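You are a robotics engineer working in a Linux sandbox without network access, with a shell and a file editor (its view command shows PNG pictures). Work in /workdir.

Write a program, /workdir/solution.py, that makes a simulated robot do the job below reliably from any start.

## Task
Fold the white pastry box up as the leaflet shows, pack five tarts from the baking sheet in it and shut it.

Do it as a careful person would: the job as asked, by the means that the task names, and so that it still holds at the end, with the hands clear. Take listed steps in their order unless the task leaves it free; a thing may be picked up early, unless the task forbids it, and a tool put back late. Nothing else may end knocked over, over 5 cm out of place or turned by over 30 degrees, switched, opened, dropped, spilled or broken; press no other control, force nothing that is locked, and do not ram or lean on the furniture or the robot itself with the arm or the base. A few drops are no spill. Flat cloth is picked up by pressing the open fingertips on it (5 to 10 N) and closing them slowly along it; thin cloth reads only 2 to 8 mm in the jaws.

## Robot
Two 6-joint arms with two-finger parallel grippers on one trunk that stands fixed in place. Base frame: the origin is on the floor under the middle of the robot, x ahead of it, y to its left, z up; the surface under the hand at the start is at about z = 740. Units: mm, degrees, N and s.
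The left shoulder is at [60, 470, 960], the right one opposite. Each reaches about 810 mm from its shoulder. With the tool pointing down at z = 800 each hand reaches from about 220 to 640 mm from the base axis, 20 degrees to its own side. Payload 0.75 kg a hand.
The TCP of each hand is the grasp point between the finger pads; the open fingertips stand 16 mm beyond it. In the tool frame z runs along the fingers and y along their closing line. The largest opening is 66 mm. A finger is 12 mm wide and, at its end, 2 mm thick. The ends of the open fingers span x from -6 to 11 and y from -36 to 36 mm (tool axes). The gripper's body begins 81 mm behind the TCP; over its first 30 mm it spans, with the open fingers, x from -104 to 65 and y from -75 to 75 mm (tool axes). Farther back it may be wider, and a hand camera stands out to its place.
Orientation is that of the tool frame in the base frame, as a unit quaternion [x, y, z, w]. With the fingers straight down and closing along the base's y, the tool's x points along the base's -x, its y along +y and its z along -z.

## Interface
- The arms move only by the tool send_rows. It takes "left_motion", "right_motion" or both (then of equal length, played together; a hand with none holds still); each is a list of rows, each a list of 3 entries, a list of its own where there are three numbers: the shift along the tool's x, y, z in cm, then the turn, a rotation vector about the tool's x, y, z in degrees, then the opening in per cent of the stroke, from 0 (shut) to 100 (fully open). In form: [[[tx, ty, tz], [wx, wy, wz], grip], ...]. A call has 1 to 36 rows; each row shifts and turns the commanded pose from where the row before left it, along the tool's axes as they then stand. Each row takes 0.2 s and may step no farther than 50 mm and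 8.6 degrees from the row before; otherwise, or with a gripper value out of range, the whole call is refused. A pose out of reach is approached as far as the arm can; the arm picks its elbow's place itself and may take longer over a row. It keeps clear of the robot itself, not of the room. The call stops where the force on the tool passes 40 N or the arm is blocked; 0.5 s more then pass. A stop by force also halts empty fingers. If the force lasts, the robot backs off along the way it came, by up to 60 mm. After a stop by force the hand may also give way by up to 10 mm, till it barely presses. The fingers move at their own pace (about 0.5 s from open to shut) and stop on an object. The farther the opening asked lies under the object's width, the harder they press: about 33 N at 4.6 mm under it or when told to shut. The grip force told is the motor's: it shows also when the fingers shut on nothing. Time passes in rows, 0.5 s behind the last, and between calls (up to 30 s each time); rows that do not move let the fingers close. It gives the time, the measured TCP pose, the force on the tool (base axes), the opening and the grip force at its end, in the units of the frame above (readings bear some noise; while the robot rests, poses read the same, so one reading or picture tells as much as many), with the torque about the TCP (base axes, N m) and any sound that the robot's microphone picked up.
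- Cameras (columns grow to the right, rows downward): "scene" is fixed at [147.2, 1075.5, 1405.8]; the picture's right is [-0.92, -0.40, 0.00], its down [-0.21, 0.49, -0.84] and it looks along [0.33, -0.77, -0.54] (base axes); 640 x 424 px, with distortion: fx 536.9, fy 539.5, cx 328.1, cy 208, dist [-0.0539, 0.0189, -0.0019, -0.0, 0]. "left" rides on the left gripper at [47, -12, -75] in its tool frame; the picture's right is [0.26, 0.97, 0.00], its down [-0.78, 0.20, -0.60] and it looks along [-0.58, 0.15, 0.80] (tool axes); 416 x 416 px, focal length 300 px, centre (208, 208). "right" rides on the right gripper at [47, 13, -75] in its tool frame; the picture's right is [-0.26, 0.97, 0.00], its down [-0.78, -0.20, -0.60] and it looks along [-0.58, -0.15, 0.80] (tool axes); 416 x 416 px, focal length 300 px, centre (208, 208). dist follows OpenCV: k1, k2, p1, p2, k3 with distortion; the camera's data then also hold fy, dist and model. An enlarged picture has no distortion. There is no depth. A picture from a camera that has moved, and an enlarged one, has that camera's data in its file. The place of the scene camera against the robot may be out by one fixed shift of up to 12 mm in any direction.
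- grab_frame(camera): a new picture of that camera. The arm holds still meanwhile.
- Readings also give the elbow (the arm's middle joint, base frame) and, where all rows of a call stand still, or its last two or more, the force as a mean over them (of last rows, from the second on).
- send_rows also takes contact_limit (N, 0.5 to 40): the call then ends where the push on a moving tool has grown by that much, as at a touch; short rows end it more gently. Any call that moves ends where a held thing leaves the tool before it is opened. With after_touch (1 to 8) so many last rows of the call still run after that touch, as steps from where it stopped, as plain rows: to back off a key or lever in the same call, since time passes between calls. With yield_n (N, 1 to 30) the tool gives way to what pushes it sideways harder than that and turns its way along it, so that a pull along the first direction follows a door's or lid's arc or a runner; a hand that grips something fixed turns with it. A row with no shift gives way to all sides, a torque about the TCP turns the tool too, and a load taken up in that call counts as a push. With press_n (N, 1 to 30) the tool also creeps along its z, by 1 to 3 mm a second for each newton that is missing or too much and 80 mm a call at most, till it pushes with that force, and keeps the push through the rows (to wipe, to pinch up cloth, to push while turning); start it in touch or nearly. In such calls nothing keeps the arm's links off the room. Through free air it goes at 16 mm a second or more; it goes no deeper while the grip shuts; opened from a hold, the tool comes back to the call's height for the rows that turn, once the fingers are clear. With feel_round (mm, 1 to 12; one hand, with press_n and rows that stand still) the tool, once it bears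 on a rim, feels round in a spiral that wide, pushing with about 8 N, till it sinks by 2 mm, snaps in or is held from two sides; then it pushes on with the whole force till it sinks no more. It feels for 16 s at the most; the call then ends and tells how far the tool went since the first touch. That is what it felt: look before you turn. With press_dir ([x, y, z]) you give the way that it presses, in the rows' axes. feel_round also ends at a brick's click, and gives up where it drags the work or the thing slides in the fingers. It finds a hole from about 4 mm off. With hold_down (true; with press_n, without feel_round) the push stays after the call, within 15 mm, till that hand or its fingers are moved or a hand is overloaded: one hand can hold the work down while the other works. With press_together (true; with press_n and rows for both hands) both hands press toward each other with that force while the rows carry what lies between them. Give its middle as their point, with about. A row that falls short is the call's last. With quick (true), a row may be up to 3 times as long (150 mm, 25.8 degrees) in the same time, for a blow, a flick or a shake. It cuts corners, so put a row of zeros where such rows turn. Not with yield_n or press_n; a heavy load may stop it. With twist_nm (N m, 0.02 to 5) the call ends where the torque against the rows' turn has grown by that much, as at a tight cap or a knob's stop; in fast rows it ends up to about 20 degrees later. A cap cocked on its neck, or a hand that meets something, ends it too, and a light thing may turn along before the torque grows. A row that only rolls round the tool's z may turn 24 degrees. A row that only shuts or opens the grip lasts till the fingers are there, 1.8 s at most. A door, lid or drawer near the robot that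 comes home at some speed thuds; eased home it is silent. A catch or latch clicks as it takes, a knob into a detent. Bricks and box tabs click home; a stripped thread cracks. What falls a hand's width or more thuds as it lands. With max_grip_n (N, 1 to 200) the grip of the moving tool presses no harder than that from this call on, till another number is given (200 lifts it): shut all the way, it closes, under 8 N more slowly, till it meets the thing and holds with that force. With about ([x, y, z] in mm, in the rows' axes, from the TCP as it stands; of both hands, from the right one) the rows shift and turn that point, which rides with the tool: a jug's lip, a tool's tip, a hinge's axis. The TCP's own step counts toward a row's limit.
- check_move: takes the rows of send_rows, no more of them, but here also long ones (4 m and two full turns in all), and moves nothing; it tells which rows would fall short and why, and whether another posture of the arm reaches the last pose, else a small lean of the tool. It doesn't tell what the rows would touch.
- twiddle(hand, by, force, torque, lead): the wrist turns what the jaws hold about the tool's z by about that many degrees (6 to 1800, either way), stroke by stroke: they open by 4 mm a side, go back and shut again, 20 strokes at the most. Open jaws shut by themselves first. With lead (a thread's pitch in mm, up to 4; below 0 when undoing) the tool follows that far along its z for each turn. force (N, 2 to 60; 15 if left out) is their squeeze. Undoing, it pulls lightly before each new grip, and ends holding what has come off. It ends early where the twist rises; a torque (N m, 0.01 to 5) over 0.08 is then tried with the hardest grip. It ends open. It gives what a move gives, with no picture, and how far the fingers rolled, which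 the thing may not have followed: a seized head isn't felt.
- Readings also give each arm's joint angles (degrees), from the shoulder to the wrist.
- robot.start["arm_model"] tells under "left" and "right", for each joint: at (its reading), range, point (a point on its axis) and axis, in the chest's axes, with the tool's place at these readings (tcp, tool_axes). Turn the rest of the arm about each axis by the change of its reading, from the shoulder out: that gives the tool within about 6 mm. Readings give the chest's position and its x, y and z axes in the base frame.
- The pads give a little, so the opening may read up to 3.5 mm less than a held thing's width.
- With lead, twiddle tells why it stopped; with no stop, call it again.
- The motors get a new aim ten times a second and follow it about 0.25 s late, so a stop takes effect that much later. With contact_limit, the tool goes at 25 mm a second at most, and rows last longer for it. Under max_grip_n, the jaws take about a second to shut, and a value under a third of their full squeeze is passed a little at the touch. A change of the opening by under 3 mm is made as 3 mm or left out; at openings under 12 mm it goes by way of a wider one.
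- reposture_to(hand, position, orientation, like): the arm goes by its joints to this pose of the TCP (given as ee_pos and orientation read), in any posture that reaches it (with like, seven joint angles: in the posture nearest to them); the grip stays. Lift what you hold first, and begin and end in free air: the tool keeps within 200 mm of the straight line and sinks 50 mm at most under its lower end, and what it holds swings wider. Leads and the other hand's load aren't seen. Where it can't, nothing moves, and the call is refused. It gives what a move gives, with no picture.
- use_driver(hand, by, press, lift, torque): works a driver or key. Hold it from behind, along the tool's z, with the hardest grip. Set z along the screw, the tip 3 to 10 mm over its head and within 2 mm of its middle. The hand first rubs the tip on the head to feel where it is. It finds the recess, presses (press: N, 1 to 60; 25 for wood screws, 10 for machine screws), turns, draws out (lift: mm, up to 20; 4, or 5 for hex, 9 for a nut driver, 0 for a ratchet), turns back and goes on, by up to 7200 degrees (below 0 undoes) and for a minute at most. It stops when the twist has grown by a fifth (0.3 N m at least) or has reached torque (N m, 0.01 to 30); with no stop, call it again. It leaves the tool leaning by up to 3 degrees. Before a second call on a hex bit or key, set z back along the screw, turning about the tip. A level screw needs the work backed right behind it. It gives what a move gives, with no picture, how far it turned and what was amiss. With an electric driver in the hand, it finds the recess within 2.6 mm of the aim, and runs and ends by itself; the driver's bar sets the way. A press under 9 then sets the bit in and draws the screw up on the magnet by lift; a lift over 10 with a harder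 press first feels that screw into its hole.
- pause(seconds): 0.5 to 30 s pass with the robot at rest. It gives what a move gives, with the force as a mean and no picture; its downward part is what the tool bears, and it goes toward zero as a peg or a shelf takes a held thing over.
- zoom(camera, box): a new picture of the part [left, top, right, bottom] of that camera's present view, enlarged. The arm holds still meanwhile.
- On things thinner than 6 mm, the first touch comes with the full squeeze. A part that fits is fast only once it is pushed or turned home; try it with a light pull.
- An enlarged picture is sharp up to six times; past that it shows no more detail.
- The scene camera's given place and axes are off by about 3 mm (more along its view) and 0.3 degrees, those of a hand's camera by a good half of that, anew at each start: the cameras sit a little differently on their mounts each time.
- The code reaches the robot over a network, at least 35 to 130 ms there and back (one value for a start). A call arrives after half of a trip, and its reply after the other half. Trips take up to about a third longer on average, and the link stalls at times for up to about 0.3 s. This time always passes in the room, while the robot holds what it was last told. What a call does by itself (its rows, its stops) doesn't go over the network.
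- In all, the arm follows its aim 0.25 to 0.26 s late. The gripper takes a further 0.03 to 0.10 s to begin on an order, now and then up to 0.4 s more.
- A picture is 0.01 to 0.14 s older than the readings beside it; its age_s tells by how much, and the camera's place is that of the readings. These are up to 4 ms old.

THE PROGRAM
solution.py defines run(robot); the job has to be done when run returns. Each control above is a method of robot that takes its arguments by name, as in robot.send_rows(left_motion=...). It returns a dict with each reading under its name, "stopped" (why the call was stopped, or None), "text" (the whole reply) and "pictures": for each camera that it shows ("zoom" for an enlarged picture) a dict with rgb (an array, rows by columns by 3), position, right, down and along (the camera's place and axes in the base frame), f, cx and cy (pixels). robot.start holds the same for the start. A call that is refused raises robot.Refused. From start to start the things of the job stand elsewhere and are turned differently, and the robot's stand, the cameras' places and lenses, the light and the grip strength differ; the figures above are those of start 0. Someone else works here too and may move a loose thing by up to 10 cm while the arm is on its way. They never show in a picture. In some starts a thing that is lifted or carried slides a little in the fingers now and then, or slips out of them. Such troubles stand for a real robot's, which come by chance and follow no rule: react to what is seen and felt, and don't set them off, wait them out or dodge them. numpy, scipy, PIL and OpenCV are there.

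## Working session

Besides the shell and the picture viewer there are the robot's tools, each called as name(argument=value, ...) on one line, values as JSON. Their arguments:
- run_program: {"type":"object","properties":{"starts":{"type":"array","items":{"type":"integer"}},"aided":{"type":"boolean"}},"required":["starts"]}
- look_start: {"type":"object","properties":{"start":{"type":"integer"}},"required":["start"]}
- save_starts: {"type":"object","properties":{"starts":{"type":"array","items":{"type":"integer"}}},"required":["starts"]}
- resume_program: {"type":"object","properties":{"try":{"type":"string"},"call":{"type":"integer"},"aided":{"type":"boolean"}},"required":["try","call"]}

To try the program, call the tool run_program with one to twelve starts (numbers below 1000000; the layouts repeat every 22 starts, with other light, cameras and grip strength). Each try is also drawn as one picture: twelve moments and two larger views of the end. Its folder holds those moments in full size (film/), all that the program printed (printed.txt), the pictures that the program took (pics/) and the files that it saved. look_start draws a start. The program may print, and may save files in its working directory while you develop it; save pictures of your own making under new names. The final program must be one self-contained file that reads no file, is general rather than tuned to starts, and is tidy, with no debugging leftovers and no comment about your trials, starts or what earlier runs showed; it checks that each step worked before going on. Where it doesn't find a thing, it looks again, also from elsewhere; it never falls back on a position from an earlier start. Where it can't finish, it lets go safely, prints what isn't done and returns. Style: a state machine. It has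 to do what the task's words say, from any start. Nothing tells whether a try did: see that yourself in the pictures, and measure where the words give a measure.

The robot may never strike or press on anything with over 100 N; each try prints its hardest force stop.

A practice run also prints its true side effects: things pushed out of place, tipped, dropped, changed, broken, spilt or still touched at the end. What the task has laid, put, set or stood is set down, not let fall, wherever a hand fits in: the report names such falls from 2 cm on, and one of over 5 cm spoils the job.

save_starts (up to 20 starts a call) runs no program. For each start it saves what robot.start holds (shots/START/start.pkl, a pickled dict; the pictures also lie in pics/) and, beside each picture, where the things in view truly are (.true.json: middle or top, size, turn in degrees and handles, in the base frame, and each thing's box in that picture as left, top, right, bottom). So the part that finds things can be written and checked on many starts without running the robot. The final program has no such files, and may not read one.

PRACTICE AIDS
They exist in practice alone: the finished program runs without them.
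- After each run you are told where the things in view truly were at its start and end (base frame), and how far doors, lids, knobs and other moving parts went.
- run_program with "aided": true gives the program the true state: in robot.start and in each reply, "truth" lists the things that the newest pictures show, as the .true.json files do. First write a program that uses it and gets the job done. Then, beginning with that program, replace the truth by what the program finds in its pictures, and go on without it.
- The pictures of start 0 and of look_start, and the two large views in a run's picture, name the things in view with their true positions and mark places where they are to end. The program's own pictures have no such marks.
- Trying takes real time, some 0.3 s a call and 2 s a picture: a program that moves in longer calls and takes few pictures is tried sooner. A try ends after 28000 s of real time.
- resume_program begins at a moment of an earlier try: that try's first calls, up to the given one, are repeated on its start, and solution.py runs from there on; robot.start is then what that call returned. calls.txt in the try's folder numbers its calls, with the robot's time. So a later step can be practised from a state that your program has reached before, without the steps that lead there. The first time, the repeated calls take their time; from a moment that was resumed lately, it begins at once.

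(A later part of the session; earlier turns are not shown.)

```bash
cd /workdir; ls; wc -l src/*; cat dev/b.sh
```

```text
__pycache__
dev
pics
runs
shots
solution.py
src
src_063
start0
  245 src/a_geometry.py
  393 src/b_vision.py
  205 src/c_rig.py
  459 src/d_hands.py
  134 src/e_tarts.py
  278 src/f_job.py
 1714 total
#!/bin/bash
cd /workdir; cat src/[a-f]_* dev/h.py $(for f in "$@"; do echo dev/$f.py; done) > solution.py; python -m py_compile solution.py
```

```bash
cd /workdir; cat src/c_rig.py src/f_job.py
```

```text
# ---------------------------------------------------------------- moving and looking

FULL_GAP = 66.0
TIP_X, TIP_Z, TIP_THICKNESS = 2.0, 16.0, 2.5
TIP = np.array([TIP_X, 0, TIP_Z])
FIRM, ROW_TIME = 12.0, 0.2


class Trouble(Exception):
    """A step cannot go on as planned."""


class Arm:
    """What one arm was last told, and where its motors stand.

    The joints are soft: each lags by a sag and by a drag against its last motion, and both grow with the lever
    that the hand's weight has on it.
    """
    SAG, SAG_PER_MM = np.radians([-0.05, 0.65, -0.23, 0.05, 0, -0.1]), np.radians([0, 39, 5, 50, 41, 0]) / 1e4
    DRAG, DRAG_PER_MM = np.radians([0.13, -0.16, 0.06, 0.17, 0.17, 0.13]), np.radians([0, 22, 13, 0, 0, 0]) / 1e4
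    STIFFNESS = 1000 * np.array([75, 265, 240, 60, 50, 15.0])

    def __init__(self, kinematics):
        self.kinematics, self.q = kinematics, kinematics.home.copy()
        self.opening = self.gap = FULL_GAP
        self.restart(kinematics.tcp, False)

    def restart(self, aim, exact):
        self.aim, self.exact, self.goal, self.led = aim, exact, self.q, self.q
        self.slack, self.trim, self.wrench = np.zeros(6), np.zeros(6), np.zeros(6)

    @staticmethod
    def lever(T, J):
        return J.T @ np.r_[0, 0, 1, np.cross(-100 * T[:3, 2], (0, 0, 1))]

    def stopped(self):
        """After a stop the robot commands whatever keeps the arm where it is."""
        sag = self.SAG + self.SAG_PER_MM * self.lever(*self.kinematics.jacobian(self.q))
        self.restart(self.kinematics.forward(self.q + sag), False)

    def row_to(self, q, wrench, opening):
        """The row that brings the joints to q while the tool exerts this force and moment."""
        T, J = self.kinematics.jacobian(q)
        lever = self.lever(T, J)
        self.trim = self.trim * np.exp(-np.abs(q - self.goal).max() / 1.5)
        led = q + J.T @ wrench / self.STIFFNESS + self.trim
        if max(wrench[2], self.wrench[2]) > -FIRM:
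            self.slack = np.clip(self.slack + (led - self.led) / np.radians(0.12), -1, 1)
        drag = np.maximum(self.DRAG + self.DRAG_PER_MM * np.abs(lever), 0)
        aim = self.kinematics.forward(led + self.SAG + self.SAG_PER_MM * lever + self.slack * drag)
        step = to_twist(inv(self.aim) @ aim)
        step /= max(1, np.linalg.norm(step[:3]) / 49, np.degrees(np.linalg.norm(step[3:])) / 8.5)
        self.goal, self.led, self.aim, self.wrench, self.opening = q, led, self.aim @ from_twist(step), wrench, opening
        return [(step[:3] / 10).tolist(), np.degrees(step[3:]).tolist(), float(100 * opening / FULL_GAP)]


class Stop:
    """A point of a hand's way: the tool's pose, its opening, and the push that it exerts at a point of the tool."""

    def __init__(self, place, opening=None, push=(0, 0, 0), at=TIP, moment=(0, 0, 0)):
        self.place, self.opening = place, opening
        self.wrench = np.r_[push, np.cross(place[:3, :3] @ at, push) + moment]


class Rig:
    """The robot, moved in true poses: the belief's calibration turns them into the motors' terms."""

    def __init__(self, robot):
        self.robot, self.belief = robot, Belief(robot.start)
        self.arms = {hand: Arm(self.belief.arms[hand]) for hand in HANDS}
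        self.reply, self.heard, self.scene = robot.start, '', View('scene', robot.start['pictures']['scene'])

    def told(self, hand):
        return pose(self.reply[hand + '_ee_pos'], Rotation.from_quat(self.reply[hand + '_orientation']).as_matrix())

    def read(self, reply):
        self.reply = reply
        self.heard += ''.join(line for line in reply['text'].splitlines() if line.startswith('heard'))
        for hand, arm in self.arms.items():
            near = np.radians(reply[hand + '_joint angles'])[Kinematics.JOINTS]
            arm.q, arm.gap = arm.kinematics.inverse(self.told(hand), near)[0], reply[hand + '_finger_gap']

    def at(self, hand):
        return self.belief.tool_pose(hand, self.arms[hand].q)

    def bound_for(self, hand):
        return self.belief.tool_pose(hand, self.arms[hand].goal)

    def posture(self, hand, place):
        """The joint angles for a pose, with the wrist the usual way round."""
        here = place[:2, 3] - (60, 470 * SIGN[hand])
        for forearm, roll in ((0, 0), (0, 120), (0, -120), (70, -60), (-70, 60), (70, 90), (-70, -90)):
            q, miss = self.belief.joints_for(hand, place, np.radians([-bearing(here), 30, 90, forearm, 55, roll]))
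            if miss < 2 and q[4] > 0:
                return q
        raise Trouble(f'the {hand} hand does not reach {place[:3, 3].round()}')

    def swing(self, hand, place):
        """Let the robot find its way through free air. This also fixes the commanded pose, which rows only add to."""
        arm, q = self.arms[hand], self.posture(hand, place)
        aim = arm.kinematics.forward(q)
        self.read(self.robot.reposture_to(hand=hand, position=aim[:3, 3].tolist(),
                                          orientation=Rotation.from_matrix(aim[:3, :3]).as_quat().tolist(),
                                          like=np.insert(np.degrees(q), 2, 0).tolist()))
        arm.restart(aim, True)

    def lag(self, hand):
        return np.linalg.norm(apply(self.at(hand), TIP) - apply(self.bound_for(hand), TIP))

    def rejoin(self):
        """In free air: fix the commanded pose anew where a stop has lost track of it."""
        for hand, arm in self.arms.items():
            if not arm.exact or self.lag(hand) > 8:
                self.swing(hand, self.bound_for(hand))

    def travel(self, places, opening=None, **options):
        """Bring the hands through free air to these poses, turning all joints evenly."""
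        plans = {}
        for hand, place in places.items():
            arm, end = self.arms[hand], self.posture(hand, place)
            way = [arm.kinematics.forward(q) for q in np.linspace(arm.goal, end, 9)]
            count = 8 * max(len(between(a, b, 0.42, 0.075)) for a, b in zip(way, way[1:])) // 100 + 1
            plans[hand] = [(q, np.zeros(6), arm.opening if opening is None else opening)
                           for q in np.linspace(arm.goal, end, count + 1)[1:]]
        self.play(plans, **options)

    def plan(self, hand, stops, mm=35, degrees=7):
        """Joint angles, wrench and opening for each row of the way through these stops."""
        arm = self.arms[hand]
        rows, q, place, wrench, opening = [], arm.goal, self.bound_for(hand), arm.wrench, arm.opening
        for stop in stops:
            stop = stop if isinstance(stop, Stop) else Stop(stop)
            change, widen = stop.wrench - wrench, 0 if stop.opening is None else stop.opening - opening
            steps = between(place, stop.place, mm, degrees, np.linalg.norm(change[:3]) / 3)
            for k, step in enumerate(steps, 1):
                q, miss = self.belief.joints_for(hand, step, q)
                if miss > 2:
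                    raise Trouble(f'the {hand} hand does not reach {step[:3, 3].round()}')
                rows.append((q, wrench + change * k / len(steps), opening + widen * k / len(steps)))
            place, wrench, opening = stop.place, stop.wrench, opening + widen
        return rows

    def play(self, plans, **options):
        """Play the hands' plans together; a shorter one waits at its end."""
        length = max(map(len, plans.values()))
        for first in range(0, length, 36):
            motions = {hand + '_motion': [self.arms[hand].row_to(*rows[min(k, len(rows) - 1)])
                                          for k in range(first, min(first + 36, length))]
                       for hand, rows in plans.items()}
            self.read(self.robot.send_rows(**motions, **options))
            if self.reply['stopped']:
                for arm in self.arms.values():
                    arm.stopped()
                raise Trouble(f"a move was stopped: {self.reply['stopped']}")

    def move(self, hand, *stops, mm=35, degrees=7, **options):
        self.play({hand: self.plan(hand, stops, mm, degrees)}, **options)

    def together(self, ways, mm=35, degrees=7, **options):
        self.play({hand: self.plan(hand, stops, mm, degrees) for hand, stops in ways.items()}, **options)

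    def settle(self, *hands, mm=1.5):
        """In free air: correct the aim till the fingertips are this near to their goal."""
        for _ in range(3):
            off = {hand: self.arms[hand] for hand in hands if self.lag(hand) > mm}
            if not off:
                return
            for arm in off.values():
                arm.trim = arm.trim + 0.7 * np.clip(arm.goal - arm.q, -0.03, 0.03)
            self.play({hand: [(arm.goal, arm.wrench, arm.opening)] for hand, arm in off.items()})

    def grip(self, hands, opening, rows=1, **options):
        self.play({hand: [(self.arms[hand].goal, self.arms[hand].wrench, opening)] * rows for hand in hands}, **options)

    def wait(self, seconds):
        self.read(self.robot.pause(seconds=seconds))

    def view(self, camera):
        view = View(camera, self.robot.grab_frame(camera=camera)['pictures'][camera], self.belief.mounts.get(camera))
        if camera not in HANDS:
            return view, None
        arm = self.arms[camera]
        return view, arm.kinematics.inverse(view.told @ inv(self.belief.mounts[camera]), arm.q)[0]

    def close_up(self, target, radius):
        """An enlarged picture from the scene camera of a ball round this point."""
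        place = apply(inv(self.belief.camera_pose(self.scene, None)), target)
        half = radius * self.scene.focal[0] / place[2] * self.scene.size / self.scene.size[0]
        middle = np.clip(self.scene.pixels(place), half, self.scene.size - half)
        reply = self.robot.zoom(camera='scene', box=np.r_[middle - half, middle + half].astype(int).tolist())
        return View('scene', reply['pictures']['zoom']), None

    def look(self, camera):
        """Take a picture and learn from it. Tells whether the box was made out."""
        return self.belief.survey([self.view(camera)]) > 0

    def viewpoint(self, hand, turn, target, distance):
        """The tool pose from which the hand's camera has the target over the fingertips, or the nearest in reach."""
        mount = self.belief.mounts[hand]
        ray = mount[:3, :3] @ np.array([0, -0.2, 1])
        place = pose(target - turn @ (mount[:3, 3] + distance * ray / np.linalg.norm(ray)), turn)
        while np.linalg.norm(apply(place, (0, 0, -200)) - (60, 470 * SIGN[hand], 960)) > 595:
            place = pose((*10 * unit(bearing((60, 470 * SIGN[hand]) - place[:2, 3])), 0)) @ place
        return place


# ---------------------------------------------------------------- the job

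WORK_PLACE, FRONT_PLACE, WING_PLACE, PACK_PLACE = (385, 30, 0), (435, 18, 0), (275, 10, 0), (370, -100, 90)
PARKING = np.array([465.0, -298.0, TABLE])
# the tool's yaw, lean and the lean's bearing, then the place looked at in the box frame and its distance
CALIBRATION = {'left': [(-20, 0, 0, 0, 0, 300), (20, 20, 180, -40, 40, 220), (-60, 10, -60, 120, -40, 230),
                        (-100, 15, -100, 0, -60, 230), (30, 20, -90, -20, -20, 250), (0, 0, 0, 0, -60, 170)],
               'right': [(75, 25, 70, 0, -40, 380), (30, 30, 70, 60, -80, 260), (120, 25, 70, -30, -60, 280),
                         (75, 15, 70, -30, -110, 260)]}
SIDES, WINGS = {'left': 'sideL', 'right': 'sideR'}, {'left': 'wingL', 'right': 'wingR'}
EAR_PAIRS = [{'left': 'earFL', 'right': 'earBR'}, {'left': 'earBL', 'right': 'earFR'}]


class Job(Packer):
    """The state machine.

    A state tells whether its goal shows as reached. If not, it makes one attempt, looks at the outcome and is
    entered again.
    """
    # state: what it is to bring about, and how often it may be entered
    STATES = {
        'calibrate': ('finding the box', 4),
        'clear': ('moving the baking sheet aside', 6),
        'place': ('sliding the blank between the hands', 8),
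        'sides': ('raising the sides', 14),
        'ears': ('turning in the ears', 7),
        'front': ('raising the front wall', 9),
        'roll': ('rolling the inner wall into its slots', 6),
        'wings': ("folding the lid's wings", 15),
        'back': ('raising the back wall', 7),
        'flap': ("folding the lid's flap", 5),
        'pack': ('packing five tarts', 16),
        'shut': ('shutting the lid', 6),
        'make_room': ("pushing the box off the baking sheet's place", 5),
        'put_back': ('putting the baking sheet back', 6),
    }

    def __init__(self, robot):
        super().__init__(robot)
        self.calibrated = self.seated = self.lost = False
        self.to_do, self.home = list(self.STATES), None

    def run(self):
        while self.to_do:
            if not any(self.enter(self.to_do[0]) for _ in range(self.STATES[self.to_do[0]][1])):
                print('Not done:', '; '.join(self.STATES[state][0] for state in self.to_do))
                break
            self.to_do.pop(0)
        self.withdraw()

    def enter(self, state):
        try:
            if self.lost:
                self.recover()
            return getattr(self, state)()
        except (Trouble, self.robot.Refused) as trouble:
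            print(f'While {self.STATES[state][0]}: {trouble}')
            self.lost = True

    def let_go(self):
        self.holding = None
        place, self.taken_from = self.taken_from, None
        if place is not None and self.holds_tart():
            self.lower(place)
        self.play({hand: [(arm.goal, np.zeros(6), min(FULL_GAP, arm.gap + 22))] * 2 for hand, arm in self.arms.items()},
                  max_grip_n=200)

    def recover(self):
        """Let go of everything and find the box again."""
        self.let_go()
        self.rise()
        if self.calibrated:
            if max(self.belief.angles) < 15:
                self.find_flat_box()
            self.inspect()
        self.lost = False

    def withdraw(self):
        try:
            self.let_go()
            self.rise()
            for hand in HANDS:
                self.aside(hand)
        except (Trouble, self.robot.Refused) as trouble:
            print(f'While withdrawing: {trouble}')

    def stands(self, name, least):
        return self.belief.sure(name) and self.belief.angle(name) >= least

    def lies_at(self, x, y, heading, mm=16):
        return np.linalg.norm(self.box[:2, 3] - (x, y)) < mm and abs(wrapped(bearing(self.box[:2, 0]) - heading)) < mm / 3

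    def find_flat_box(self):
        for camera in ('scene', 'left', 'right'):
            shot = self.view(camera)
            place, share = find_blank(shot[0], self.belief.camera_pose(*shot))
            if share > 0.2:
                self.belief.expect_box(*place, 8, 3)
                if self.belief.survey([shot]):
                    return
        raise Trouble('the blank is not in sight')

    def calibrate(self):
        """Find the blank, and learn each arm's errors from several views of it."""
        if self.calibrated:
            return True
        self.swing('right', pose((330, -250, 980), tool(20)))
        self.swing('left', pose((280, 330, 1000), tool(-20)))
        self.find_flat_box()
        for hand, views in CALIBRATION.items():
            seen = 0
            for yaw, lean, toward, u, v, distance in views:
                self.move(hand, self.viewpoint(hand, tool(yaw, lean, toward), apply(self.box, (u, v, 0)), distance), mm=42)
                if not self.look(hand):
                    self.find_flat_box()
                    seen -= not self.look(hand)
                seen += 1
            self.aside(hand)
            if seen < 3:
                raise Trouble(f'the {hand} camera does not make out the blank')
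        self.calibrated = True

    def sheet_lies_at(self, goal):
        off = to_twist(inv(goal) @ self.sheet)
        return np.linalg.norm(off[:2]) < 13 and abs(np.degrees(off[5])) < 6

    def clear(self):
        """The sheet lies where the box has to be folded: slide it aside, with its long side pointing ahead."""
        tarts = self.see_sheet()
        if not self.sheet_moved:
            self.home = self.sheet
        goal = pose(PARKING, rz(90 if self.sheet[1, 0] > 0 else -90))
        if self.sheet_lies_at(goal):
            return True
        self.slide_sheet(tarts, [pose((self.sheet[:3, 3] + PARKING) / 2, self.sheet[:3, :3]), goal])

    def bring(self, place):
        if self.stands('sideR', 80) and self.stands('earFR', 60):
            self.carry(*place)
        else:
            self.slide_box(*place[:2])
        self.inspect()

    def place(self):
        return self.lies_at(*WORK_PLACE) or self.bring(WORK_PLACE)

    def sides(self):
        for hand, name in SIDES.items():
            if not self.stands(name, 80):
                if not self.lies_at(*WORK_PLACE, 26):
                    return self.bring(WORK_PLACE)
                if self.stands(name, 19):
                    for ear in ('earF', 'earB'):
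                        self.belief.expect_angle(ear + name[-1], -25, 17)
                    self.push_over(hand, name, -10, 45, 131, 156, (2, 6, 6, 12), 6.5)
                else:
                    self.lift_edge(hand, name, -10, 45, 131)
                return self.inspect()
        return True

    def ears(self):
        for pair in EAR_PAIRS:
            if not all(self.stands(name, 76) for name in pair.values()):
                if not self.lies_at(*WORK_PLACE, 30):
                    return self.bring(WORK_PLACE)
                self.turn_ears(pair)
                return self.inspect()
        return True

    def front(self):
        if self.stands('front', 30):
            return True
        if not self.lies_at(*FRONT_PLACE):
            return self.bring(FRONT_PLACE)
        self.raise_front()
        self.inspect()

    def roll(self):
        if self.seated:
            return True
        if not self.lies_at(*FRONT_PLACE, 30):
            return self.bring(FRONT_PLACE)
        if self.locked:
            self.seat_front()
            self.seated = True
        else:
            self.roll_front()
            self.inspect()

    def wings(self):
        for hand, name in WINGS.items():
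            if not self.stands(name, 85):
                if not self.lies_at(*WING_PLACE, 22):
                    return self.bring(WING_PLACE)
                if self.stands(name, 22):
                    self.push_over(hand, name, 185, 36.7, 92, 168, (2, 8.5, 9, 13), 3 if self.stands(name, 70) else 0.6)
                else:
                    self.lift_edge(hand, name, 185, 36.7, 120)
                return self.inspect()
        return True

    def back(self):
        if self.stands('back', 30):
            return True
        if not self.lies_at(*PACK_PLACE):
            return self.bring(PACK_PLACE)
        self.raise_lid(205, 106)
        self.inspect()

    def flap(self):
        if self.stands('flap', 30):
            return True
        if not self.lies_at(*PACK_PLACE, 24):
            return self.bring(PACK_PLACE)
        self.fold_flap()
        self.inspect()

    def pack(self):
        """Look into the tray, then move one tart: first one that lies amiss in it, else one from outside."""
        self.aside('left')
        shot = self.look_down(self.box[:2, 3])
        self.belief.doubt_box(4, 2)
        if not self.belief.survey([shot]):
            raise Trouble('the box has moved')
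        if not self.lies_at(*PACK_PLACE, 30):
            return self.bring(PACK_PLACE)
        inside = [tart for tart in self.tarts_in(shot, self.box[:2, 3]) if in_tray(self.box, tart)]
        places = apply(self.box, SLOTS * (1, 1, 0))[:, :2]
        apart = np.linalg.norm(places[:, None] - np.reshape(inside, (1, -1, 2)), axis=2)
        free, amiss = SLOTS[~(apart < 9).any(1)], [tart for tart, off in zip(inside, apart.T) if off.min() >= 9]
        if len(inside) >= 5 and all(in_tray(self.box, tart, 33) for tart in amiss):
            return True
        tarts = inside if amiss else self.find_loose_tarts()
        tart = amiss[0] if amiss else min(tarts, key=lambda tart: tart[1])
        if self.pick(tart, [other for other in tarts if other is not tart], free[0, 2] + bearing(self.box[:2, 0])):
            self.lower(touch(self.box, np.r_[free[0, :2], TART_GRIP - self.box[2, 3]], tool(free[0, 2])).place)

    def find_loose_tarts(self):
        for target in (self.sheet[:2, 3], (520, -170), (330, -260), (560, -300), (520, -40)):
            tarts = [tart for tart in self.tarts_in(self.look_down(np.asarray(target, float)), target)
                     if not in_tray(self.box, tart)]
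            if tarts:
                return tarts
        raise Trouble('no tart is in sight')

    def shut(self):
        if self.stands('back', 82) and self.stands('lid', 173 - self.belief.angle('back')):
            return True
        if self.stands('lid', 158 - self.belief.angle('back')):
            self.travel({'right': self.on_top(130).place}, 38)
            self.press_lid()
        elif not self.lies_at(*PACK_PLACE, 34):
            return self.bring(PACK_PLACE)
        else:
            self.shut_lid()
        for name, angle, spread in (('back', 85, 3.9), ('lid', 72, 18), ('flap', 70, 14)):
            self.belief.expect_angle(name, angle, spread)
        self.inspect()

    def make_room(self):
        edge = apply(self.home, [(*SHEET * (a, b), 0) for a in (1, -1) for b in (1, -1)])[:, 1].max()
        short = edge + 25 - apply(self.box, [(-76, v, 0) for v in (-101, 101)])[:, 1].min()
        if short < 12:
            return True
        self.push_box(short)
        self.inspect()

    def put_back(self):
        tarts = self.see_sheet()
        if self.sheet_lies_at(self.home):
            return True
        self.slide_sheet(tarts, [pose((self.sheet[:3, 3] + self.home[:3, 3]) / 2, self.home[:3, :3]), self.home])


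def run(robot):
    Job(robot).run()
```

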